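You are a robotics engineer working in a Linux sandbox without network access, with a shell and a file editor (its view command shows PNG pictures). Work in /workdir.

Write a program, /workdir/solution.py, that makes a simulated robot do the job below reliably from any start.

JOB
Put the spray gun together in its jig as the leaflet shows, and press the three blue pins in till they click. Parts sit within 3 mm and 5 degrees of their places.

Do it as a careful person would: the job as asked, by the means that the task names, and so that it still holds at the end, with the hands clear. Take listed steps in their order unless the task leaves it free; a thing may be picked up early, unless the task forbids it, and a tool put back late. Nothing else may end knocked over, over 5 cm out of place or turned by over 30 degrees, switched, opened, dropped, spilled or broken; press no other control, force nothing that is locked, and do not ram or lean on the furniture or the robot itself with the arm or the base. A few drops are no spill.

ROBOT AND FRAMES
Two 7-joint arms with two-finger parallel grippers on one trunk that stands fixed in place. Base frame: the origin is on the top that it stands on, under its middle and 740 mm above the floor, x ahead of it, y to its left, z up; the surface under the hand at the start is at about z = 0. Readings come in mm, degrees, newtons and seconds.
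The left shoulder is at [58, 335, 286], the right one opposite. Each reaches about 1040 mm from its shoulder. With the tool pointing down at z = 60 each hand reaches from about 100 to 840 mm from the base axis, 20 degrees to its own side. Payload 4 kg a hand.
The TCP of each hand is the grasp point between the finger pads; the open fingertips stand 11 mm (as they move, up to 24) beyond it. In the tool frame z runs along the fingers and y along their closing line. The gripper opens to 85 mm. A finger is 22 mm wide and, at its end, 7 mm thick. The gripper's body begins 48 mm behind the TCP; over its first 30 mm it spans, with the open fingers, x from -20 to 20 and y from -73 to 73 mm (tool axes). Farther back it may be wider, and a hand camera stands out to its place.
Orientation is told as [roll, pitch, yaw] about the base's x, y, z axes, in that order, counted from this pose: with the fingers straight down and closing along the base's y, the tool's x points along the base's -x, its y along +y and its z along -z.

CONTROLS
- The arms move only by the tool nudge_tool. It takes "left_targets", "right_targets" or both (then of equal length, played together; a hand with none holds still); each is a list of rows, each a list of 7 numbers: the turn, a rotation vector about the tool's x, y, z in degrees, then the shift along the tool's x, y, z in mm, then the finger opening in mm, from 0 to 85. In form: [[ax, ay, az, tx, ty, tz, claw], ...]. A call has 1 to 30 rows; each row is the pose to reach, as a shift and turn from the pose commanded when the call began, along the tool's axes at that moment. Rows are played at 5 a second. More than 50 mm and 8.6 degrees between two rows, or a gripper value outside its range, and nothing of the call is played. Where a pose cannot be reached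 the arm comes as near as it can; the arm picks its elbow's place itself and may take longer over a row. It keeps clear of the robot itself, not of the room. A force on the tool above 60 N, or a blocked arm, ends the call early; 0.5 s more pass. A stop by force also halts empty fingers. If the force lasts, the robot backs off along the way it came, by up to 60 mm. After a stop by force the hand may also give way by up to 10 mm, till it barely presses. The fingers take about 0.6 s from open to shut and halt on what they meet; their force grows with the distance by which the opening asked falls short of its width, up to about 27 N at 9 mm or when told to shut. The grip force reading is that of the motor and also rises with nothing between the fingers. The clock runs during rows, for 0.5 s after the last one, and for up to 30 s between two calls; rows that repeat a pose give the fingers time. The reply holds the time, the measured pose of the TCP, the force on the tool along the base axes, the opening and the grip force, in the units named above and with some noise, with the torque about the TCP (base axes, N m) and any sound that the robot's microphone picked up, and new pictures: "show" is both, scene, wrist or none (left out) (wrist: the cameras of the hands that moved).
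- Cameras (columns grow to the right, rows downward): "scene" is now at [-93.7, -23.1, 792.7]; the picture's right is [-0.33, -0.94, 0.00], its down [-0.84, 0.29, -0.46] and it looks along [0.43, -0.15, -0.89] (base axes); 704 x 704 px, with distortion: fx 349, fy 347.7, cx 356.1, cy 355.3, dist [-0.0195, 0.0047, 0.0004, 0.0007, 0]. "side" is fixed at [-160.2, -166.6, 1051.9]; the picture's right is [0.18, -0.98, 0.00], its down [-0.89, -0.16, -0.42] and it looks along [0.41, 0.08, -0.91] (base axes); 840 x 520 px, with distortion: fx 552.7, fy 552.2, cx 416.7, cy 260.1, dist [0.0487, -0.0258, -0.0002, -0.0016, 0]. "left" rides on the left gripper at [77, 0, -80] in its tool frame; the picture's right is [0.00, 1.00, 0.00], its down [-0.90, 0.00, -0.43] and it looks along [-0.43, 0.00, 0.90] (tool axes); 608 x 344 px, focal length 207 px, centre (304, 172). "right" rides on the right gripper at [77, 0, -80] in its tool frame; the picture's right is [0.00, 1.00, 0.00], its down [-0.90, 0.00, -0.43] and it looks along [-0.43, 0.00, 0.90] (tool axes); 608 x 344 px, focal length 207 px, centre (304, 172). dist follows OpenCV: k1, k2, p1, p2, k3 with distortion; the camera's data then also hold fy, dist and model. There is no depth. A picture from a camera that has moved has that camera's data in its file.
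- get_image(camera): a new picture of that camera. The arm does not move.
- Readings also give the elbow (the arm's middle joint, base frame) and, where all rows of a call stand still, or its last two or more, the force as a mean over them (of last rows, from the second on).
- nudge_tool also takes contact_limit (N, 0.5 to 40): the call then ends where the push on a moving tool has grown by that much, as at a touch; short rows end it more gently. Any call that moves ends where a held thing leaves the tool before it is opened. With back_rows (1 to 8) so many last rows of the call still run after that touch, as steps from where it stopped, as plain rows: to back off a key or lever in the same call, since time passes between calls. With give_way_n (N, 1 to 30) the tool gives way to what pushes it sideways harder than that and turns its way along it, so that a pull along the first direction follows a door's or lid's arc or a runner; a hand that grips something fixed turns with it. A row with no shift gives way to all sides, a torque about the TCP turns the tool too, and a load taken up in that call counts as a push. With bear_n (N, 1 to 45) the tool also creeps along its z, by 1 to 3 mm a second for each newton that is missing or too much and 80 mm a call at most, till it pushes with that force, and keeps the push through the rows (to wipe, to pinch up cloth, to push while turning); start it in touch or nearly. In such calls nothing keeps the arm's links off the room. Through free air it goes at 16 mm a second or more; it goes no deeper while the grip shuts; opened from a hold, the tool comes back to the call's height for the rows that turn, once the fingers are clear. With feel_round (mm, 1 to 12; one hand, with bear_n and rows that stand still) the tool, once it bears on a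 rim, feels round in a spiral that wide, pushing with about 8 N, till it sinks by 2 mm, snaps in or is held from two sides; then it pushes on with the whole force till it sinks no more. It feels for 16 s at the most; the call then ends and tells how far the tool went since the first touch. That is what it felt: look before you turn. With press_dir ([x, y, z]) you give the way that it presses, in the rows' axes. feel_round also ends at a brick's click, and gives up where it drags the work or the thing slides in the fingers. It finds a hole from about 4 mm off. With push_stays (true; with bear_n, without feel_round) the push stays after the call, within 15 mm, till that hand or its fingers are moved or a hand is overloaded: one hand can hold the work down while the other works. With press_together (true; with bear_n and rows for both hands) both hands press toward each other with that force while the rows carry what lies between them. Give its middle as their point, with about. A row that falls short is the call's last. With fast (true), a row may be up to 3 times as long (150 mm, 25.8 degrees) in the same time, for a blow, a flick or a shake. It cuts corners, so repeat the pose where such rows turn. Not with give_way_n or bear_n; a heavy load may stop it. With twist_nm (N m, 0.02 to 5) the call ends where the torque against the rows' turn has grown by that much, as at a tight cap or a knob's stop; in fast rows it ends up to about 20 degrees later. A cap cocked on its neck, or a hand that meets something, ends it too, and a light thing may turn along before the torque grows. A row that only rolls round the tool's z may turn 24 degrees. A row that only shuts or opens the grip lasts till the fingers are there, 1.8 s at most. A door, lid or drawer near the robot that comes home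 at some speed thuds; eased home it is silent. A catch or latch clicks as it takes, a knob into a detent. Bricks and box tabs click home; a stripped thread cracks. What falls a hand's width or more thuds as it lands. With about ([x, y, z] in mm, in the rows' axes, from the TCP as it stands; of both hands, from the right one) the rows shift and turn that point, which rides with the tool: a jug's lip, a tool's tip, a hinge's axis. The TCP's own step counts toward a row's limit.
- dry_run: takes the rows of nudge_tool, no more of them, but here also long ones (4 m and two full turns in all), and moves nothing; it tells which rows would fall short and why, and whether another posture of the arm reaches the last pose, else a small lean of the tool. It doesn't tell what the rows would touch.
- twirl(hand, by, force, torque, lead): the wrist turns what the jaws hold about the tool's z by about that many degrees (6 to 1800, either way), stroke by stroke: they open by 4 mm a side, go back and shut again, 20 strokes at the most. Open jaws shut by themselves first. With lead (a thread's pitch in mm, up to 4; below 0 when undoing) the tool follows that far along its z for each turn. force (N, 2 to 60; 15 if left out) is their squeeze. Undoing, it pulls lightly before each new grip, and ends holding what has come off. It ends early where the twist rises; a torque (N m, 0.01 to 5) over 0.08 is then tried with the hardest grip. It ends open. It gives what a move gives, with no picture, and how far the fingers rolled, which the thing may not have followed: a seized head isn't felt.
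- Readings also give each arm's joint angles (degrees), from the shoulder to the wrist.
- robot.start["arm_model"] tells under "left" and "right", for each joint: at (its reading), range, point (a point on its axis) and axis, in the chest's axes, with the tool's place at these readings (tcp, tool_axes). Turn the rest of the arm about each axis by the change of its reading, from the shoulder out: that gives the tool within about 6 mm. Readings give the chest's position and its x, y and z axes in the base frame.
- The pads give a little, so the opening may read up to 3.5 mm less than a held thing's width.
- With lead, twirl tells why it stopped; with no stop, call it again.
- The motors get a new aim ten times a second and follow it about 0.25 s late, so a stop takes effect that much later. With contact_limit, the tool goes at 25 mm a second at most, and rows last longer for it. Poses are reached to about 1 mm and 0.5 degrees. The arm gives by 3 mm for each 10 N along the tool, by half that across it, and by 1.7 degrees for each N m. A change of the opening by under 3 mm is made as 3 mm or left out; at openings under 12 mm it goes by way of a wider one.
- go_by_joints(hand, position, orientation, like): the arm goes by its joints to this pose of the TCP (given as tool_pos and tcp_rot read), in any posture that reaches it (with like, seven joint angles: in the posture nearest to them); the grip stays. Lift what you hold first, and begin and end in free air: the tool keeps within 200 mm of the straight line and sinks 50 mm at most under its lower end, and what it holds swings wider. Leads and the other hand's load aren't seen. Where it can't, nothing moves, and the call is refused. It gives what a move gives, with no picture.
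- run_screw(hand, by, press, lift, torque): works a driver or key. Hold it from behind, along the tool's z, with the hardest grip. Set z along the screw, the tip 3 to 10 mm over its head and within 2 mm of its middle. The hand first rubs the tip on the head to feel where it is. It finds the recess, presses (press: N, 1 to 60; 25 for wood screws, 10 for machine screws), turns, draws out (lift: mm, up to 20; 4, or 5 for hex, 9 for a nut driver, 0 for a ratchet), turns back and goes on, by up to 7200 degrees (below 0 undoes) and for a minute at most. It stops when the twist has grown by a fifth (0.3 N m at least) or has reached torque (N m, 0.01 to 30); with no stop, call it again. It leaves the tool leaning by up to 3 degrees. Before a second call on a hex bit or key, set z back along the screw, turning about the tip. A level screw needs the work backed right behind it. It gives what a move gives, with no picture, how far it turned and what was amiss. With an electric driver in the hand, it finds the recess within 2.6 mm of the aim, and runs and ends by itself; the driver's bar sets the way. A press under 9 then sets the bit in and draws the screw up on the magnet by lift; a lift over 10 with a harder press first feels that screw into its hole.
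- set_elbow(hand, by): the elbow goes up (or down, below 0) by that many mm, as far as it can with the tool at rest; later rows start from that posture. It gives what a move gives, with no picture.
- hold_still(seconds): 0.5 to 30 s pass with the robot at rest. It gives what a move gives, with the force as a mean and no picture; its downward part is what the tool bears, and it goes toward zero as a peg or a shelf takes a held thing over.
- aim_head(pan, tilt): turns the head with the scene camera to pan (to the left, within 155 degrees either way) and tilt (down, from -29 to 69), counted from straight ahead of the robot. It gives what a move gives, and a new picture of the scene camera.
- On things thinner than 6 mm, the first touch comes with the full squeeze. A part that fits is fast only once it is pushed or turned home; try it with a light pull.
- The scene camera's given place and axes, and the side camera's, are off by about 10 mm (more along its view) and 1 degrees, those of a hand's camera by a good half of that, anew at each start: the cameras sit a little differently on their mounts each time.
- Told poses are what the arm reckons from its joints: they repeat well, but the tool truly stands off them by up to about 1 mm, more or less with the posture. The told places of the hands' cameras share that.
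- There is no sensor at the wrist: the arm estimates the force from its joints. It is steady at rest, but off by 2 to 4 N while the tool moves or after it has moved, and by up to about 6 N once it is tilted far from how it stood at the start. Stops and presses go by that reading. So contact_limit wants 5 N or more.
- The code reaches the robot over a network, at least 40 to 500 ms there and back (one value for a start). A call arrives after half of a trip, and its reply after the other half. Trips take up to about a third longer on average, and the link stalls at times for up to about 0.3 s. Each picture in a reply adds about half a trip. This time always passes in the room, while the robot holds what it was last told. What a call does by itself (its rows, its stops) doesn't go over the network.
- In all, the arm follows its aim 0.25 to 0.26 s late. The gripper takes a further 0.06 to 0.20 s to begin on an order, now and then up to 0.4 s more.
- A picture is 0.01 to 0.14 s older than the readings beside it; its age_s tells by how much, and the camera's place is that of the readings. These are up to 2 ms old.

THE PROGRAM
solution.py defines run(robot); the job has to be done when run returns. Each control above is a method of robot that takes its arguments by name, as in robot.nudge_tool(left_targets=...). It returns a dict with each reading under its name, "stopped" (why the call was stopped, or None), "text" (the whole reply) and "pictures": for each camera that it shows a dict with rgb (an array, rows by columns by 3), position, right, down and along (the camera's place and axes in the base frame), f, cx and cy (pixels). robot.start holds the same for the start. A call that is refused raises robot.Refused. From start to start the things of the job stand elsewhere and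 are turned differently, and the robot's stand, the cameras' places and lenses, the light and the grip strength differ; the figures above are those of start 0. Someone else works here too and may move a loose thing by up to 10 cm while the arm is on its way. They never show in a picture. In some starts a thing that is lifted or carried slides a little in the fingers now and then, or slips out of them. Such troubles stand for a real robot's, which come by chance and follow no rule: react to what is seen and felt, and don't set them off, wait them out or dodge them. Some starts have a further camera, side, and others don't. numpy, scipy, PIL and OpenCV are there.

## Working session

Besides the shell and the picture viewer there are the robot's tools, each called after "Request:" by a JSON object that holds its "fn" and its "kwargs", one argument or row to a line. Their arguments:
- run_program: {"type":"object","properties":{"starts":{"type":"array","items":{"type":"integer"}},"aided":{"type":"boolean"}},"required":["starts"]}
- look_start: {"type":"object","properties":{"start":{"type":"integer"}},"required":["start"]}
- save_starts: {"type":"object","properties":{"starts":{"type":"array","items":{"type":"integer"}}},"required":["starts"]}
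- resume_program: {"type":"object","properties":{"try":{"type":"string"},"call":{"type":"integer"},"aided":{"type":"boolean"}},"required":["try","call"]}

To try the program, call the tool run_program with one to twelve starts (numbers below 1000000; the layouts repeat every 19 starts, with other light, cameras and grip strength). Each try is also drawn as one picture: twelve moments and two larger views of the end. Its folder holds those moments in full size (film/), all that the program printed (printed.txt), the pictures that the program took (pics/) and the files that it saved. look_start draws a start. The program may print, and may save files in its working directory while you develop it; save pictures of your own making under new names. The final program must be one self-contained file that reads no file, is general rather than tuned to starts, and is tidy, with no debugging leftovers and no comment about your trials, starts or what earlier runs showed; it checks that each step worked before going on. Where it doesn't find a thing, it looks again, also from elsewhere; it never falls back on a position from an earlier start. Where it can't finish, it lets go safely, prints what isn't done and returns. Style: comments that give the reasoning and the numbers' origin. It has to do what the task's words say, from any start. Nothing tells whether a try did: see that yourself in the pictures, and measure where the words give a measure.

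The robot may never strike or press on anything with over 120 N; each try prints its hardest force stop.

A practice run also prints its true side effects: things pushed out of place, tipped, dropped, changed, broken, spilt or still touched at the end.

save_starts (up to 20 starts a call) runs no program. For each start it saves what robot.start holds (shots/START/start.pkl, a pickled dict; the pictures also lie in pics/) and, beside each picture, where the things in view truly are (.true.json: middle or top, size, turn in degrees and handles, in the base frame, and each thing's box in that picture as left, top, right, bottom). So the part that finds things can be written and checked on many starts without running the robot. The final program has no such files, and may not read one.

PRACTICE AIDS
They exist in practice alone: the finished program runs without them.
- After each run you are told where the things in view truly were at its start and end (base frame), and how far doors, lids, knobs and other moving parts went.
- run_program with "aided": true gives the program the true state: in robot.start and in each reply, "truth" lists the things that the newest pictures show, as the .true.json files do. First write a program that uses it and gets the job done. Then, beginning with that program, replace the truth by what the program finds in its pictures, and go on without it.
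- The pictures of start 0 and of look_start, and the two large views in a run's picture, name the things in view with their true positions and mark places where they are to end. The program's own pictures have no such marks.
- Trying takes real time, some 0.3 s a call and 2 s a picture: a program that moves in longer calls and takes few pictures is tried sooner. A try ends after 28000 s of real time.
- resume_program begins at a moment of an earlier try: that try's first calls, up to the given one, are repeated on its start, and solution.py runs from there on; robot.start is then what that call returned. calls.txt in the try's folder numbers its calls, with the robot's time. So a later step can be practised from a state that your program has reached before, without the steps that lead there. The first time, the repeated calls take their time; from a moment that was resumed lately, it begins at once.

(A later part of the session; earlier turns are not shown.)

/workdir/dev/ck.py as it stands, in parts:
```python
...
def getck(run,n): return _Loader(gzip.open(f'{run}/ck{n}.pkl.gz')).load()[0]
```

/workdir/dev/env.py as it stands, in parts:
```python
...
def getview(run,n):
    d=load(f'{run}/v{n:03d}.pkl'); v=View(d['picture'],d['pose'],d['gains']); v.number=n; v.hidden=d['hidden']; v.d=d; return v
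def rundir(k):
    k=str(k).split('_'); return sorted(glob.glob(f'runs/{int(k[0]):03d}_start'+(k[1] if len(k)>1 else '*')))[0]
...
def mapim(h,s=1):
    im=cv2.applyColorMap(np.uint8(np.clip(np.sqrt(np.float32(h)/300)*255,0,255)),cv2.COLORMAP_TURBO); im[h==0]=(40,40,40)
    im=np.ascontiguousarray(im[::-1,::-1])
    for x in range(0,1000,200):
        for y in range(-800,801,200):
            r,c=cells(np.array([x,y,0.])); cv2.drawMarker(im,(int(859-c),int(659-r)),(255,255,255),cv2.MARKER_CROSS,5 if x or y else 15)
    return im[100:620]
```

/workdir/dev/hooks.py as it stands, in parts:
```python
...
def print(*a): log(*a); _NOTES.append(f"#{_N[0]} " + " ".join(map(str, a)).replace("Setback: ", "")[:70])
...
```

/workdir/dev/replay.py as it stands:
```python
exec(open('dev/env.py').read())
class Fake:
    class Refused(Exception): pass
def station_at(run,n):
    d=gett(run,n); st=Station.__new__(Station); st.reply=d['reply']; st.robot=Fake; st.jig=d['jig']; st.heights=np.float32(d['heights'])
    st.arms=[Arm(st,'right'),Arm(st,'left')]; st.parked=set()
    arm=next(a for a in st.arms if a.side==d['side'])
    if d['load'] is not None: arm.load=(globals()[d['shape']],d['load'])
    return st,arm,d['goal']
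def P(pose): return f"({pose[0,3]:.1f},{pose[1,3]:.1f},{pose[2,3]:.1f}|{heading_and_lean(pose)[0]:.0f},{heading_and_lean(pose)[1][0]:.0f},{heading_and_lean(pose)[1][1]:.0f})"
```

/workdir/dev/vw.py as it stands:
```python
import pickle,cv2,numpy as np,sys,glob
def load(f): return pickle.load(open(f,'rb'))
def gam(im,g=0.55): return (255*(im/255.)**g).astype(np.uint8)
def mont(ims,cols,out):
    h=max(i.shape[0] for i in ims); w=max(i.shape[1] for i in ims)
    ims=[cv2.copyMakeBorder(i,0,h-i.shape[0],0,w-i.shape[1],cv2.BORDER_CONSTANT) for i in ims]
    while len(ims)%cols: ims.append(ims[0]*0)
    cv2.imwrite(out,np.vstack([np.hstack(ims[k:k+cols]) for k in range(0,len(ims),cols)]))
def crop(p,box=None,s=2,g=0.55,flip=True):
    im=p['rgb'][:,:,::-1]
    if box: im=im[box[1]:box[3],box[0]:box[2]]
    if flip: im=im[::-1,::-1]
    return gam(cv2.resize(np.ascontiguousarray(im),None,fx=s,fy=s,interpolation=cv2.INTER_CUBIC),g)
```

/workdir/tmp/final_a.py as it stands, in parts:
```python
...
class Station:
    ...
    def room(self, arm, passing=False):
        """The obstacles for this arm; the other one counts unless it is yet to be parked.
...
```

```bash
cd /workdir && cat src/h_station.py && cat dev/env.py dev/ck.py dev/hooks.py dev/show.py
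```

```text
# ----------------------------------------------------------------------------
# The workplace: looking, and what is known of it.
# ----------------------------------------------------------------------------

JIG = Shape([box((-107, 107), (-103, 103), (0, TOP))])
HEAD_AIMS = [(0, 60), (-40, 55), (40, 55), (0, 35)]  # pan, tilt; a picture spans 90 degrees


class Station:
    """The robot, the last reply from it, and what its cameras have shown."""

    def __init__(self, robot):
        self.robot, self.reply = robot, robot.start
        self.gains = {name: colour_gains(robot.start["pictures"][name])
                      for name in ("scene", "left", "right")}
        self.arms = [Arm(self, "right"), Arm(self, "left")]
        self.bench = Bench()
        self.scene_mount = np.eye(4)
        self.plate = None  # the pose of the jig's plate, which is bolted down
        self.jig = None  # that of the gun's frame on it, as the last picture showed it
        self.fitted = {}  # part: its pose in the jig's frame, for the parts that are in place
        self.slabs = {}  # shape: pose, of the wide low things that are known
        self.overviews = []  # pictures of much of the bench, the newest first
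        self.heights = None
        self.parked = set()

    @property
    def case(self):
        """The shape in the jig: the shell, or the gun once its cover is on."""
        return GUN if COVER_PART in self.fitted else SHELL

    def call(self, control, **arguments):
        """Give an order.  A reply leaves out the readings that can't have changed."""
        try:
            self.reply = {**self.reply, "heard": None, **getattr(self.robot, control)(**arguments)}
        except self.robot.Refused as why:
            raise Refusal(f"{control} was refused: {why}") from None
        return self.reply

    def room(self, arm, passing=False):
        """The obstacles for this arm; the other one counts unless it is yet to be parked.

        A passing hand keeps above the whole jig, and above a loose part wherever that may lie.
        """
        if self.heights is None:
            self.heights = self.bench.heights(self.jig, [*self.slabs.items(), (PLATE, self.jig)])
        heights = np.maximum(self.heights, LOOSE * passing)
        for shape, place in ([(shape, np.eye(4)) for shape in ([JIG] if passing else RELIEF)]
                             + [(part.shape, place) for part, place in self.fitted.items()]):
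            top = np.float32(shape.top(place))
            heights = np.maximum(heights, top * PLAN.mask(shape, self.jig @ place))
        balls = [other.chain.column if other is arm or self.parked == {arm}
                 else other.chain.body(other.joints) for other in self.arms]
        return Room(heights, np.vstack([KEEP_OFF, *balls]))

    def jig_distance(self, spot):
        """How far outside the jig's plate the spot is."""
        return (np.abs(carry(inverse(self.jig), spot)[:2]) - PLATE.corners.max(0)[:2]).max()

    def take_in(self, view, **how):
        self.bench.take_in(view, **how)
        self.heights = None

    def note_slab(self, shape, pose):
        self.slabs[shape], self.heights = pose, None

    def view(self, arm=None):
        """A new picture from the arm's camera or else the head's, with the robot masked."""
        name = arm.side if arm else "scene"
        picture = self.call("get_image", camera=name)["pictures"][name]
        # A hand camera's place is reckoned from the tool's, since it is the tool that is aimed.
        pose = (told_pose(picture) @ self.scene_mount if not arm
                else arm.pose @ LENS @ (np.eye(4) if arm.mount is None else arm.mount))
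        view = View(picture, pose, self.gains[name])
        # Of its own arm, a hand's camera can see only the first 20 balls, up to the wrist.
        balls = [other.chain.body(other.joints)[:20 if other is arm else None]
                 for other in self.arms]
        view.hidden = view.mask(balls_shape(np.vstack([STAND, *balls]) + [0, 0, 0, 5]), np.eye(4))
        if arm:
            view.hidden |= view.mask(fingers(arm.gap), arm.pose, 2)
        return view

    def view_from(self, arm, pose):
        """A picture with the tool in this pose, and the fingers out of the way."""
        arm.travel(pose)
        if arm.opening < 85:
            arm.set_fingers(85)
        return self.view(arm)

    def overview(self, aim=None):
        """A picture from the head's camera, which is entered in the map and kept."""
        if aim:
            self.call("aim_head", pan=aim[0], tilt=aim[1])
        view = self.view()
        self.take_in(view)
        self.overviews.insert(0, view)
        return view

    def survey(self):
        """Find the jig with the head's camera, and map the bench.

        In open view the shell scores over 0.5, and its pictures on the leaflet about 0.4.
        """
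        for least in (0.48, 0.41):
            if any(self.search_jig(self.overview(aim), least) for aim in HEAD_AIMS):
                return
            for arm in self.arms:  # they may hide it: swing them 30 degrees out, over the leaflets
                high, shoulder = shifted(arm.pose, (340 - arm.pose[2, 3]) * UP), arm.chain.shoulder
                bearing = bearing_of(high[:3, 3] - shoulder)
                aside = about(shoulder, 0, (np.copysign(30, shoulder[1]) - bearing) * UP) @ high
                arm.nudge((high, 85, 40), (aside, 85, 40))
        raise Mishap("the jig isn't to be seen")

    def search_jig(self, view, least, wanted=lambda spot: True):
        """Look for the dark shell on its white plate; tells whether it scored well enough."""
        for score, pose in search(view, SHELL, np.eye(4), "white", wanted)[:1]:
            if score > least:
                x, _, _ = fit([(view, SHELL, lambda x: pose @ flat(*x), view.hidden)],
                              (8, 8, 4), (14, 10, 7, 4, 2.5, 2))
                self.jig = pose @ flat(*x)
                return True
        return False

    def see_jig(self, view, hidden=0):
        """Correct the jig's pose by a close picture, so that the arm's own error drops out.

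        That error, up to 1 mm, shifts the plate and the shell alike; the shell has another
        1 mm of play.  The plate is fitted first, so that the search for the shell's edges
        can be short: a shadow's edge may lie close by.
        """
        hidden = view.hidden | hidden
        for part, place in self.fitted.items():
            if part is not COVER_PART:
                hidden |= view.mask(part.shape, self.jig @ place, 4)
        plate, covered = self.plate, hidden | view.mask(self.case, self.plate, 2)
        targets = [(view, PLATE, lambda x: plate @ flat(*x[:4]), covered),
                   (view, self.case, lambda x: plate @ flat(*x[:4]) @ flat(*x[4:]), hidden)]
        sigma = (1.5, 1.5, 0.7, 0.7, 0.5, 0.5, 0.3, 0.5)  # x, y, yaw and z of each
        plate = plate @ flat(*fit(targets[:1], sigma[:4], (4, 2.5, 2))[0])
        x, counts, shares = fit(targets, sigma, (2.5, 2, 1.5))
        if np.dot(counts, shares) > max(60, sum(counts) / 2):  # else too little of it shows
            self.jig = plate @ flat(*x[:4]) @ flat(*x[4:7])

    def park(self, arm):
        """Put the hand high up on its own side, as far out as the room allows."""
        room, outward = self.room(arm), np.sign(arm.chain.shoulder[1])
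        options = []
        for bearing, turn in itertools.product(range(-20, 80, 10), (180, 90, -90)):
            spot = carry(flat(*arm.chain.shoulder[:2], outward * bearing), (330, 0, 340))
            pose = tool_pose(spot, outward * bearing + turn)
            options.append((arm.cost(pose, room, arm.skin()) - bearing / 25
                            + apart(pose, arm.pose)[1] / 200, pose))
        arm.travel(min(options, key=lambda option: option[0])[1])
        self.parked.add(arm)

    def use(self, arm):
        """Clear the other arm away, and see that this one's camera is measured."""
        for other in self.arms:
            if other is not arm and other not in self.parked:
                self.park(other)
                if arm.mount is None:
                    self.overview()  # of what that arm has hidden so far
        self.parked.discard(arm)
        if arm.mount is None:
            self.calibrate(arm)
            self.overview()  # of what this one has hidden

    def lookout(self, arm, spot, distance, room, unlike=(), aside=0):
        """The (cost, pose) from which the arm best looks at the spot, unlike some earlier poses.

        The spot is to show aside mm to the right of the picture's middle.  With a lean of 25
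        degrees the camera looks straight down.
        """
        options = []
        for yaw, lean, far in itertools.product(range(0, 360, 30), range(-20, 60, 15), (1, 1.35)):
            pose = tool_pose((0, 0, 0), yaw, lean)
            lens = pose @ LENS
            sight = spot - np.outer(np.linspace(70 / distance, far, 12),
                                    lens[:3, :3] @ (aside, 0, distance))
            pose = shifted(pose, sight[-1] - lens[:3, 3])
            alike = sum(max(100 - apart(pose, other)[1], 0) / 12 for other in unlike)
            cost = (abs(lean - 25) / 12 + 5 * (far - 1) + apart(pose, arm.pose)[1] / 120 + alike
                    + 2 * room.rub(sight))
            options.append((cost, pose))
        best = (np.inf, None)
        for cost, pose in sorted(options, key=lambda option: option[0]):
            if cost > best[0]:
                break
            cost += arm.cost(pose, room, hand_points(85))
            if cost < best[0]:
                best = (cost, pose)
        return best

    def look(self, arm, spot, distance, **how):
        """A picture of the spot from about this distance."""
        _, pose = self.lookout(arm, spot, distance, self.room(arm, passing=True), **how)
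        if pose is None:
            raise Mishap("the hand can't get to look there")
        return self.view_from(arm, pose)

    def calibrate(self, arm):
        """Measure how the hand's camera sits on its mount, from four looks at the jig.

        Only one mount makes the jig stand still while the hand turns, tilts and shifts over it.
        """
        told, poses, views = self.jig, [], []
        first = self.plate is None
        for distance, aside in ((260, 0), (200, 90), (190, -90), (200, 0)):
            views.append(self.look(arm, self.jig[:3, 3], distance, unlike=poses, aside=aside))
            poses.append(arm.pose)
            if first and len(views) == 1:  # the head's camera may have misplaced it by 30 mm
                self.search_jig(views[0], 0.2, lambda spot: self.jig_distance(spot) < 0)
        jig = shifted(self.jig, -self.jig[2, 3] * UP)

        def place(k, shape):
            # The unknowns: the mount, the plate, the shell's play on the plate, and the
            # arm's own error in each posture.
            def moved(x):
                error = x[12 + 6 * k:18 + 6 * k]
                true = views[k].pose @ frame(x[:3], x[3:6]) @ frame(error[:3], error[3:])
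                return (views[k].pose @ inverse(true) @ jig @ flat(*x[6:9])
                        @ flat(*(shape is not PLATE) * x[9:12]))
            return moved

        # The camera is told to about 6 mm and 0.7 degrees, and the tool to within 1 mm.
        sigma = [6] * 3 + [0.7] * 3 + [8, 8, 1.5] + [1, 1, 0.5] + ([0.4] * 3 + [0.08] * 3) * 4
        x, counts, shares = fit([(view, shape, place(k, shape), view.hidden)
                                 for k, view in enumerate(views) for shape in (self.case, PLATE)],
                                sigma, (16, 12, 9, 6, 4, 2.5, 2, 2))
        if np.average(shares, weights=counts) < 0.5:
            raise Mishap("the camera can't be measured against the jig")
        arm.mount, self.plate = frame(x[:3], x[3:6]), jig @ flat(*x[6:9])
        self.jig = self.plate @ flat(*x[9:12])
        if first:
            # The head's camera is off by as much as it misplaced the jig.
            seen_from = self.overviews[0].pose
            self.scene_mount = inverse(seen_from) @ shifted(seen_from, (self.jig - told)[:3, 3])
            self.bench = Bench()
            for view in self.overviews:
                view.pose = view.pose @ self.scene_mount
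                self.take_in(view)
        for view in views:
            view.pose = view.pose @ arm.mount
            self.take_in(view, radius=1.3 * view.eye[2])
        self.overviews += views
import os,sys,glob,json,time; sys.path.insert(0,'dev')
from vw import *
for _f in sorted(glob.glob('src/*.py')): exec(compile(open(_f).read(),_f,'exec'))
np.set_printoptions(suppress=True,linewidth=220,precision=2)
_b=load('tmp/bundle.pkl'); M0=frame(_b['mean'][:3],_b['mean'][3:])
D3='runs/003_start0/';D5='runs/005_start0/'
def draw(view,items,s=4,pad=12,g=.6,whole=False):
    pts=[view.project(carry(p,outline(view,sh,p,1.5)[0])) for sh,p in items]; A=np.vstack(pts)
    if not len(A): return np.zeros((10,10,3),np.uint8)
    lo=np.maximum(A.min(0)-pad,0).astype(int); hi=np.minimum(A.max(0)+pad,view.size).astype(int)
    if whole: lo,hi=np.array([0,0]),view.size
    im=gam(cv2.resize(np.uint8(np.clip(view.rgb[lo[1]:hi[1],lo[0]:hi[0],::-1],0,255)),None,fx=s,fy=s,interpolation=cv2.INTER_CUBIC),g)
    for P,c in zip(pts,[(255,0,255),(0,255,255),(255,255,0),(0,255,0),(0,0,255)]*3):
        for u in (P-lo+.5)*s-.5: cv2.circle(im,(int(round(u[0])),int(round(u[1]))),1 if s>3.5 else 0,c,-1)
    return im
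def true_pose(t):
    n=t['name']; c=t['centre']; P=flat(c[0],c[1],t['yaw'])
    off={'safety catch':(7.4,-12.7,0,0),'trigger':(1.2,52,0,0),'gun valve':(60.4,84.7,0,9.5),'push pin':(-13.4,0,0,6),'trigger spring':(0,0,0,25.5)}.get(n,(0,0,0,0))
    return P@flat(*off)
NAMES={'safety catch':CATCH,'trigger':TRIGGER,'gun valve':VALVE,'push pin':PIN,'gun cover':COVER,'gun shell':SHELL,'parts block':BLOCK}
def getview(run,n):
    d=load(f'{run}/v{n:03d}.pkl'); v=View(d['picture'],d['pose'],d['gains']); v.number=n; v.hidden=d['hidden']; v.d=d; return v
def rundir(k):
    k=str(k).split('_'); return sorted(glob.glob(f'runs/{int(k[0]):03d}_start'+(k[1] if len(k)>1 else '*')))[0]
import gzip,pickle,collections
def gett(run,n): return pickle.load(gzip.open(f'{run}/t{n:03d}.pkl.gz'))
def mapim(h,s=1):
    im=cv2.applyColorMap(np.uint8(np.clip(np.sqrt(np.float32(h)/300)*255,0,255)),cv2.COLORMAP_TURBO); im[h==0]=(40,40,40)
    im=np.ascontiguousarray(im[::-1,::-1])
    for x in range(0,1000,200):
        for y in range(-800,801,200):
            r,c=cells(np.array([x,y,0.])); cv2.drawMarker(im,(int(859-c),int(659-r)),(255,255,255),cv2.MARKER_CROSS,5 if x or y else 15)
    return im[100:620]
exec(open('dev/replay.py').read())
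class _Loader(pickle.Unpickler):
    def persistent_load(self, k): return PARTS[k[1]] if k[0] == 'part' else [*PARTS[k[1]].grips, *PARTS[k[1]].ferry, *PARTS[k[1]].passing][k[2]] if k[0] == 'grip' else globals()[k[1]] if k[0] == 'name' else Fake
def cks(run): return sorted(int(f.split('ck')[-1][:-7]) for f in glob.glob(run+'/ck*.pkl.gz'))
def getck(run,n): return _Loader(gzip.open(f'{run}/ck{n}.pkl.gz')).load()[0]


# ---- development hooks ----
import pickle, time as _time, gzip as _gz, os as _os, builtins as _bi, traceback as _tb
np.set_printoptions(suppress=True, linewidth=220, precision=2)
_N = [0]; _S = []; _TRUE = {}; _LOG = open('log.txt', 'w', buffering=1); _NOTES = []; _HELD = [None]
def log(*a): _bi.print(*a, file=_LOG)
def print(*a): log(*a); _NOTES.append(f"#{_N[0]} " + " ".join(map(str, a)).replace("Setback: ", "")[:70])
def P(pose): return f"({pose[0,3]:.1f},{pose[1,3]:.1f},{pose[2,3]:.1f}|{heading_and_lean(pose)[0]:.0f},{heading_and_lean(pose)[1][0]:.0f},{heading_and_lean(pose)[1][1]:.0f})"
def PP(pose): return f"({pose[0,3]:.1f},{pose[1,3]:.1f},{pose[2,3]:.1f}|{turn_of(pose).round(1)})"
def _name(x): return next((k for k, v in globals().items() if v is x), '?')
_OURS = ('safety catch', 'trigger', 'trigger spring', 'gun valve', 'gun cover', 'gun shell', 'parts block')
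def _truth(r):
    seen = {}
    for t in r.get('truth') or []:
        seen.setdefault(t['name'], []).append((*t['centre'], t['yaw'], t.get('tilt', 0)))
    for name, now in seen.items():
        old = _TRUE.setdefault(name, list(now))
        for t in now:
            if not any(np.abs(np.subtract(t, o)).max() < 1.5 for o in old):
                if name in _OURS or name == 'push pin' or any(np.abs(np.subtract(t, o))[:3].max() < 60 for o in old) and name == 'leaflet':
                    log('      TRUTH', name, [int(a) for a in t])
                if name in _OURS: old[:] = [t]
                else: old.append(t)
_call = Station.call
def _logged(self, control, **a):
    if not _S: _S.append(self); _truth(self.reply)
    try: r = _call(self, control, **a)
    except Mishap as e: log('   REFUSED', control, np.round(a.get('position', 0)), np.round(a.get('like', 0)), str(e)[:150]); raise
    _N[0] += 1
    side = a.get('hand') or next((k[:-8] for k in a if k.endswith('_targets')), None)
    if side:
        arm = next(x for x in self.arms if x.side == side)
        extra = f" q{arm.joints.round().astype(int).tolist()}".replace(', ', ',') if 'like' in a else f" gap {arm.gap:.1f} F{arm.reading('force').round(0).astype(int).tolist()}"
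        if 'like' in a and np.abs(arm.joints - a['like']).max() > 25: extra += f" UNLIKE{np.round(a['like']).astype(int).tolist()}".replace(', ', ',')
        if 'feel_round' in a: extra += ' FEEL'
        stop = (r['stopped'] or ''); stop = 'TOUCH' if 'as much as was asked' in stop else stop[:90]
        if arm.load and r.get('truth'):
            mid = carry(arm.pose @ arm.load[1], arm.load[0].middle)
            t = min(r['truth'], key=lambda t: np.linalg.norm(t['centre'] - mid)); d = (t['centre'] - mid) @ arm.pose[:3, :3]
            if np.linalg.norm(d) < 30: extra += f" off{d.round(1)}"
        log(f"  #{_N[0]} {r['time_s']:.0f}s {side[0]} {control[:2]} {P(arm.pose)}{extra}", stop, r['heard'] or '')
    _truth(r)
    return r
Station.call = _logged
_view = Station.view
def _viewed(self, arm=None):
    v = _view(self, arm); v.number = _N[0]
    name = arm.side if arm else 'scene'
    pickle.dump(dict(picture=self.reply['pictures'][name], pose=v.pose, gains=self.gains[name], hidden=v.hidden, tool=arm.pose if arm else None, gap=arm.gap if arm else None, load=arm.load[1] if arm and arm.load else None, jig=self.jig, plate=self.plate, mount=arm.mount if arm else None, truth=self.reply.get('truth'), fitted=[PARTS.index(p) for p in self.fitted]), open(f'v{_N[0]:03d}.pkl', 'wb'))
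    return v
Station.view = _viewed
_fit = fit; _K = [0]; _F = []
def fit(targets, sigma, *a, **k):
    x, n, s = _fit(targets, sigma, *a, **k)
    names = [_name(t[1]) for t in targets]
    log(f"    fit v{getattr(targets[0][0], 'number', 0)}", '+'.join(names[:2]), x[:12].round(1), *[f'{b:.2f}/{a}' for a, b in zip(n, s)])
    _F.append([(getattr(t[0], 'number', 0), nm, t[2](x)) for t, nm in zip(targets, names)]); pickle.dump(_F, open('fits.pkl', 'wb'))
    return x, n, s
_options = Job.options
def _opts(self, part, pose, above=0):
    r = _options(self, part, pose, above)
    log('    options', PP(pose), above, *[f"{w.arm.side[0]}{'F' if w.place is None else 'D'}{[*part.grips, *part.ferry, *part.passing].index(w.grip)}:{w.cost:.1f}" for w in r[:4]], f"rub {self.station.room(r[0].arm).rub(carry(r[0].grip.tool(r[0].pose), r[0].grip.points)):.1f}")
    return r
Job.options = _opts
_blob = fit_stub
def fit_stub(view, pose):
    p, s = _blob(view, pose); log(f"    blob v{view.number}", PP(p), 'moved', (p - pose)[:2, 3].round(1), round(float(s), 2))
    _F.append([(view.number, 'STUB', p)]); pickle.dump(_F, open('fits.pkl', 'wb'))
    return p, s
_ring = fit_ring
def fit_ring(view, pose):
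    p, s = _ring(view, pose); s > 0.3 and log(f"    blob v{view.number} ring", PP(p), 'moved', (p - pose)[:2, 3].round(1), round(float(s), 2))
    return p, s
_coil = fit_coil
def fit_coil(view, pose):
    p, s = _coil(view, pose); log(f"    blob v{view.number} coil", PP(p), 'moved', (p - pose)[:2, 3].round(1), round(float(s), 2))
    _F.append([(view.number, 'SPRING', p)]); pickle.dump(_F, open('fits.pkl', 'wb'))
    return p, s
_drag = Job.drag
def _dragged(self, part, pose):
    r = _drag(self, part, pose); print('DRAG' if r else 'NODRAG', part.name); log('    dragged from', PP(pose), 'to', PP(self.last[part])); return r
Job.drag = _dragged
_sits = Job.sits
def _sat(self, part, view):
    r = _sits(self, part, view); log('    sits', part.name, r); return r
Job.sits = _sat
_travel = Arm.travel
def _trav(self, goal):
    st = self.station
    def dump(name): pickle.dump(d, _gz.open(name, 'wb', 1))
    d = dict(side=self.side, goal=goal, jig=st.jig, reply={k: v for k, v in st.reply.items() if k not in ('pictures', 'text', 'truth')}, heights=np.float16(st.room(self) and st.heights), load=self.load and self.load[1], shape=self.load and _name(self.load[0])); n = _N[0]
    try: _travel(self, goal)
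    except Mishap as e: log('   TRAVEL FAILED', n, P(goal), e); dump(f'x{n:03d}.pkl.gz'); raise
    dump(f't{n:03d}.pkl.gz')
Arm.travel = _trav

class _Saver(pickle.Pickler):
    def persistent_id(self, x):
        if isinstance(x, Part): return ('part', PARTS.index(x))
        if isinstance(x, Grip): return next(('grip', i, [*p.grips, *p.ferry, *p.passing].index(x)) for i, p in enumerate(PARTS) if x in [*p.grips, *p.ferry, *p.passing])
        if isinstance(x, Shape) or (isinstance(x, type) and globals().get(x.__name__) is x):
            if _name(x) != '?': return ('name', _name(x))
        if _S and x is _S[0].robot: return ('robot', 0)
class _Loader(pickle.Unpickler):
    def persistent_load(self, k): return PARTS[k[1]] if k[0] == 'part' else [*PARTS[k[1]].grips, *PARTS[k[1]].ferry, *PARTS[k[1]].passing][k[2]] if k[0] == 'grip' else globals()[k[1]] if k[0] == 'name' else self.robot
def checkpoint(job, part):
    for v in job.station.overviews: v.__dict__.pop('colours', None)
    if _S:
        with _gz.open(f'ck{_N[0]}.pkl.gz', 'wb', 1) as f: _Saver(f).dump((job, _N[0]))
    log(f'===== {part.name} at call {_N[0]}')
def restore(robot, path):
    L = _Loader(_gz.open(path)); L.robot = robot; job, _N[0] = L.load(); _S.append(job.station)
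    return job
_step = Job.step
def _stepped(self, part):
    checkpoint(self, part)
    try: return _step(self, part)
    except Mishap: raise
    except Exception: log(_tb.format_exc()); raise
Job.step = _stepped
_run = run
def run(robot):
    try: _run(robot)
    finally:
        _bi.print(' | '.join(_NOTES)[-1200:], f"[{_S[0].reply['time_s']:.0f}s {__import__('resource').getrusage(0).ru_maxrss // 1024}MB]")
_lower = Job.lower
def _lowered(self, part, pose, *a, **k):
    _lower(self, part, pose, *a, **k); r = (self.arm.pose @ self.arm.load[1] - pose)[2, 3]; log(f'    lower {part.name} short {r:.1f}'); return r
Job.lower = _lowered
# show.py RUN  vN[:scale] ... : pictures with the last fit of each shape drawn in; "c" suffix crops
exec(open('dev/env.py').read())
run=rundir(sys.argv[1]); fits=load(run+"/fits.pkl"); ims=[]
for a in sys.argv[2:]:
    c=a.endswith('c'); a=a.rstrip('c'); n,s=(a.split(':')+['1.5'])[:2]; n=int(n); v=getview(run,n); items={}
    for F in fits:
        for k,name,pose in F:
            if k==n and name in globals() and not(c and name in('SHELL','PLATE','GUN')): items[name]=(globals()[name],pose)
    if items: im=draw(v,list(items.values()),float(s),pad=25,whole=not c)
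    else: im=gam(cv2.resize(np.uint8(np.clip(v.rgb[...,::-1],0,255)),None,fx=float(s),fy=float(s),interpolation=cv2.INTER_CUBIC),.6)
    if not c:
        cs,_=cv2.findContours(cv2.resize(v.hidden,im.shape[1::-1],interpolation=cv2.INTER_NEAREST),cv2.RETR_LIST,cv2.CHAIN_APPROX_SIMPLE); cv2.drawContours(im,cs,-1,(0,140,255),1)
    if v.d['tool'] is not None: im=np.ascontiguousarray(im[::-1,::-1])
    cv2.putText(im,str(n),(4,16),0,.6,(0,0,255),2); ims.append(im)
mont(ims,max(1,min(len(ims),1900//max(i.shape[1] for i in ims))),'tmp/a.png')
```

```bash
cd /workdir && ls runs/041_start113/v*.pkl | xargs -n1 basename | tr '\n' ' ' && head -30 runs/041_start113/printed.txt | cut -c1-600; cat > tmp/q.py <<'E'
exec(open('dev/env.py').read()); exec(open('dev/ck.py').read())
run=rundir('41_113')
for n in (2,7,22,130,133,134,135,136,137,138,142,146):
    try: v=getview(run,n)
    except Exception as e: continue
    t=[(x['name'],x['centre'],x['yaw']) for x in v.d['truth'] if 'cover' in x['name']]
    print(n,v.size,v.eye,t)
E
python3 tmp/q.py
```

```text
v002.pkl v005.pkl v007.pkl v009.pkl v012.pkl v015.pkl v016.pkl v019.pkl v022.pkl v024.pkl v026.pkl v028.pkl v029.pkl v032.pkl v034.pkl v041.pkl v045.pkl v047.pkl v049.pkl v054.pkl v058.pkl v061.pkl v063.pkl v069.pkl v073.pkl v075.pkl v077.pkl v087.pkl v089.pkl v091.pkl v100.pkl v102.pkl v104.pkl v113.pkl v115.pkl v117.pkl v119.pkl v121.pkl v126.pkl v130.pkl v134.pkl v136.pkl v138.pkl v142.pkl v144.pkl v146.pkl v148.pkl v158.pkl v161.pkl v163.pkl v165.pkl v167.pkl v171.pkl v175.pkl v180.pkl v185.pkl v187.pkl v189.pkl v194.pkl v196.pkl v201.pkl v204.pkl v207.pkl v210.pkl v213.pkl v216.pkl v219.pkl v222.pkl v225.pkl v228.pkl v231.pkl v234.pkl v237.pkl v240.pkl v243.pkl #85 ACROSS 18 78 4 | #85 put across. | #98 ACROSS 14 45 0 | #98 put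 across. | #111 ACROSS -26 70 5 | #111 put across. | #115 no hand can take the valve as it lies. | #163 the safety catch has shifted. | #216 no hand can take the safety catch as it lies. | #219 no hand can take the safety catch as it lies. | #222 no hand can take the safety catch as it lies. | #225 no hand can take the safety catch as it lies. | #228 no hand can take the safety catch as it lies. | #231 no hand can take the safety catch as it lies. | #234 no hand can take the safety catch as it lies. | #237 no hand can take the 
2 [704 704] [-85.9   0.  796.2] [('gun cover', [393.0, -581.0, 7.0], -145.0)]
7 [608 344] [ 257.76 -261.55  259.82] [('gun cover', [393.0, -581.0, 7.0], -145.0)]
22 [608 344] [ 263.6  -249.82  259.98] [('gun cover', [393.0, -581.0, 7.0], -145.0)]
130 [608 344] [ 364.52 -298.47  161.41] [('gun cover', [393.0, -581.0, 7.0], -145.0)]
134 [704 704] [-81.58  13.65 796.2 ] [('gun cover', [393.0, -581.0, 7.0], -145.0)]
136 [704 704] [-86.13 -44.21 803.48] [('gun cover', [393.0, -581.0, 7.0], -145.0)]
138 [704 704] [-103.68   65.12  803.48] [('gun cover', [393.0, -581.0, 7.0], -145.0)]
142 [608 344] [ 265.73 -251.72  247.22] [('gun cover', [393.0, -581.0, 7.0], -145.0)]
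146 [608 344] [ 239.3  -102.5   247.78] [('gun cover', [393.0, -581.0, 7.0], -145.0)]
```

```bash
cd /workdir && cat src/e_room.py && cat > tmp/q.py <<'E'
exec(open('dev/env.py').read()); exec(open('dev/ck.py').read())
run=rundir('41_113')
job=getck(run,130); st=job.station
h=st.room(st.arms[0]).heights if hasattr(st.room(st.arms[0]),'heights') else st.heights
ims=[mapim(st.heights)]
for n in (2,5,16,19,29):
    v=getview(run,n); im=gam(np.uint8(np.clip(v.rgb[...,::-1],0,255)),.7)
    cs,_=cv2.findContours(v.hidden.copy(),cv2.RETR_LIST,cv2.CHAIN_APPROX_SIMPLE); im=np.ascontiguousarray(im); cv2.drawContours(im,cs,-1,(0,140,255),1)
    ims.append(cv2.resize(im,(520,520)))
mont(ims,3,'tmp/a.png')
E
python3 tmp/q.py
```

```text
# ----------------------------------------------------------------------------
# What is in the way: a map of the bench, and heights over it.
# ----------------------------------------------------------------------------

LOOSE = 22.0  # no loose part is higher; one may have been put anywhere
CASTING = 60.0  # the height of the pump's manifold, which belongs to another job
PUMP = 110.0  # that of the pump with its studs
WALL = 2000.0  # higher than an arm reaches
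CELL = 2.0
CORNER = np.array([-220.0, -860.0])  # the map spans both arms' reach
GRID = box(np.arange(CORNER[0], 1100, CELL), np.arange(CORNER[1], 860, CELL), (0,))
GRID = GRID.reshape(660, 860, 3)
# A camera so far up that its pixels are the map's cells.
PLAN = Camera(frame((0, 0, 1e5), 180 * unit([1, 1, 0])), 1e5 / CELL, -CORNER[::-1] / CELL,
              np.array(GRID.shape[1::-1]))


def cells(points, size=CELL):
    """The map's rows and columns under these points."""
    index = np.round((np.asarray(points)[..., :2] - CORNER) / size).astype(int)
    last = np.array(GRID.shape[:2]) * CELL // size - 1
    return tuple(np.moveaxis(np.clip(index, 0, last.astype(int)), -1, 0))


def distance_to(chosen):
    return CELL * cv2.distanceTransform(np.uint8(~chosen), cv2.DIST_L2, 5)


class Bench:
    """Which cells have been seen, which were green when last seen, and which ever were.

    A picture also shows as taken the cells that lie behind a thing.  So only cells that
    were never green can hold something tall; on the others a loose part may lie.
    """

    def __init__(self):
        self.seen, self.bare, self.low = np.zeros((3, *GRID.shape[:2]), bool)

    def take_in(self, view, radius=np.inf, without=None):
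        """Enter a picture, within radius of its camera; without masks a thing to leave out."""
        green = view.colours["bench"]
        if without is not None:
            green = np.maximum(green, without)
        near = np.linalg.norm(GRID[..., :2] - view.eye[:2], axis=2) < radius
        window = np.ix_(near.any(1), near.any(0))
        pixels, seen = view.seen(GRID[window])
        bare = cv2.medianBlur(np.uint8(sample(green, pixels) > 0.5), 3) > 0
        # The robot's mask is rough: what isn't green just beside it may be the robot too.
        beside = sample(cv2.dilate(view.hidden, np.ones((41, 41))), pixels) > 0
        seen &= near[window] & (bare | ~beside)
        self.bare[window] = np.where(seen, bare, self.bare[window])
        self.low[window] |= seen & bare
        self.seen[window] |= seen

    def heights(self, jig, slabs):
        """The greatest likely height of each cell; slabs holds (shape, pose) of known things."""
        known = np.any([PLAN.mask(shape, pose, 12) for shape, pose in slabs], 0)
        low = known | (morph(self.low, cv2.MORPH_OPEN, 7) > 0)  # a print has green specks
        inward = distance_to(low)
        # Cells never seen take after the nearest seen one.
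        tall = distance_to(morph(self.seen & ~self.low & ~low, cv2.MORPH_OPEN, 5) > 0) < inward

        # A thing is taken to be as high as a loose part at its edge, and to rise from there by
        # 2.1 in 1, as a leaflet on its stand does, to a little above the leaflet's 265 mm.  What
        # is over 100 mm wide rises from its front edge alone: a leaflet's sides are sheer.
        wide = cv2.morphologyEx(np.uint8(tall), cv2.MORPH_OPEN, np.ones((51, 51)))
        solid, depth = wide.copy(), np.zeros_like(inward)
        for step in range(4, 128, 4):
            shift = np.c_[np.eye(2), step / CELL * jig[1::-1, 1]]
            solid &= cv2.warpAffine(wide, shift, wide.shape[::-1], flags=cv2.INTER_NEAREST)
            depth += 4 * solid
        taken = self.seen & ~self.bare
        slope = np.minimum(LOOSE + 2.1 * np.maximum(inward, depth), 280)
        heights = np.where(tall, slope, LOOSE * taken)
        specks = tall * cv2.dilate(heights * ~self.bare, np.ones((9, 9)))
        heights = np.where(self.bare, specks, heights)

        # What is narrower, but wider than a loose part's 34 mm, is a casting with lugs.
        bulky = (morph(taken & ~known, cv2.MORPH_OPEN, 17) > 0) & (distance_to(wide > 0) > 60)
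        casting = distance_to(taken & (distance_to(bulky) < 40)) < 6
        # What is well out of sight may hold the pump, unless it is the robot's stand that hides it.
        unseen = (distance_to(self.seen | known) > 12) & (np.linalg.norm(GRID, axis=2) > 130)
        heights = np.max([heights, CASTING * casting, PUMP * unseen], 0)
        for shape, pose in slabs:
            heights[PLAN.mask(shape, pose) > 0] = shape.top(pose)

        # A wall may stand where the bench ends, or else just behind the leaflets' stands.
        across, behind = np.moveaxis((GRID[..., :2] - jig[:2, 3]) @ jig[:2, :2], -1, 0)
        heights[behind > min(np.quantile(behind[low & (abs(across) < 700)], 0.995), 360)] = WALL
        return cv2.dilate(np.float32(heights), np.ones((3, 3)))  # a cell to spare


class Room:
    """Heights over the bench, and balls round the parts of the robot that stand still."""

    def __init__(self, heights, balls):
        self.balls, self.close, self.to_wall = balls, heights, distance_to(heights == WALL)
        self.wide = cv2.dilate(heights, np.ones((11, 11)))  # with 10 mm beside and 8 mm above
        self.wide[self.wide > 0] += 8
        # The lowest place for the middle of a link 55 mm in radius, on a 10 mm grid.
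        square = 55.0 ** 2 - ((10 * np.mgrid[-5:6, -5:6]) ** 2).sum(0)
        self.under_links = ndimage.grey_dilation(
            self.close[::5, ::5], footprint=square > 0, structure=np.sqrt(np.abs(square)))

    def off_robot(self, points):
        """Each point's distance from the nearest ball."""
        gaps = cdist(points[..., :3].reshape(-1, 3), self.balls[:, :3]) - self.balls[:, 3]
        return gaps.min(1).reshape(points.shape[:-1])

    def rub(self, points):
        """About the number of points inside things, plus a little for those near them.

        A loose part may be brushed aside, so points above it count fivefold.  Above the
        jig, where the map is least sure, a near miss counts for a good deal too.
        """
        where, z, off = cells(points), points[..., 2], self.off_robot(points)
        inside, near = (np.clip(np.maximum(heights[where] - z, margin - off), 0, 6) / 6
                        for heights, margin in ((self.close, 4), (self.wide, 16)))
        return ((inside + near * np.where(z > 50, 0.08, 0.01)) * np.where(z > 30, 5, 1)).sum(-1)

    def headroom(self, balls):
        """The least clearance in each row of balls.

        Sideways, toward a wall, the elbow's housing stands out 25 mm beyond its ball.
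        """
        aside = np.minimum(self.off_robot(balls) - 8, self.to_wall[cells(balls)] - 25)
        return np.minimum(balls[..., 2] - self.under_links[cells(balls, 10)],
                          aside - balls[..., 3]).min(-1)
```

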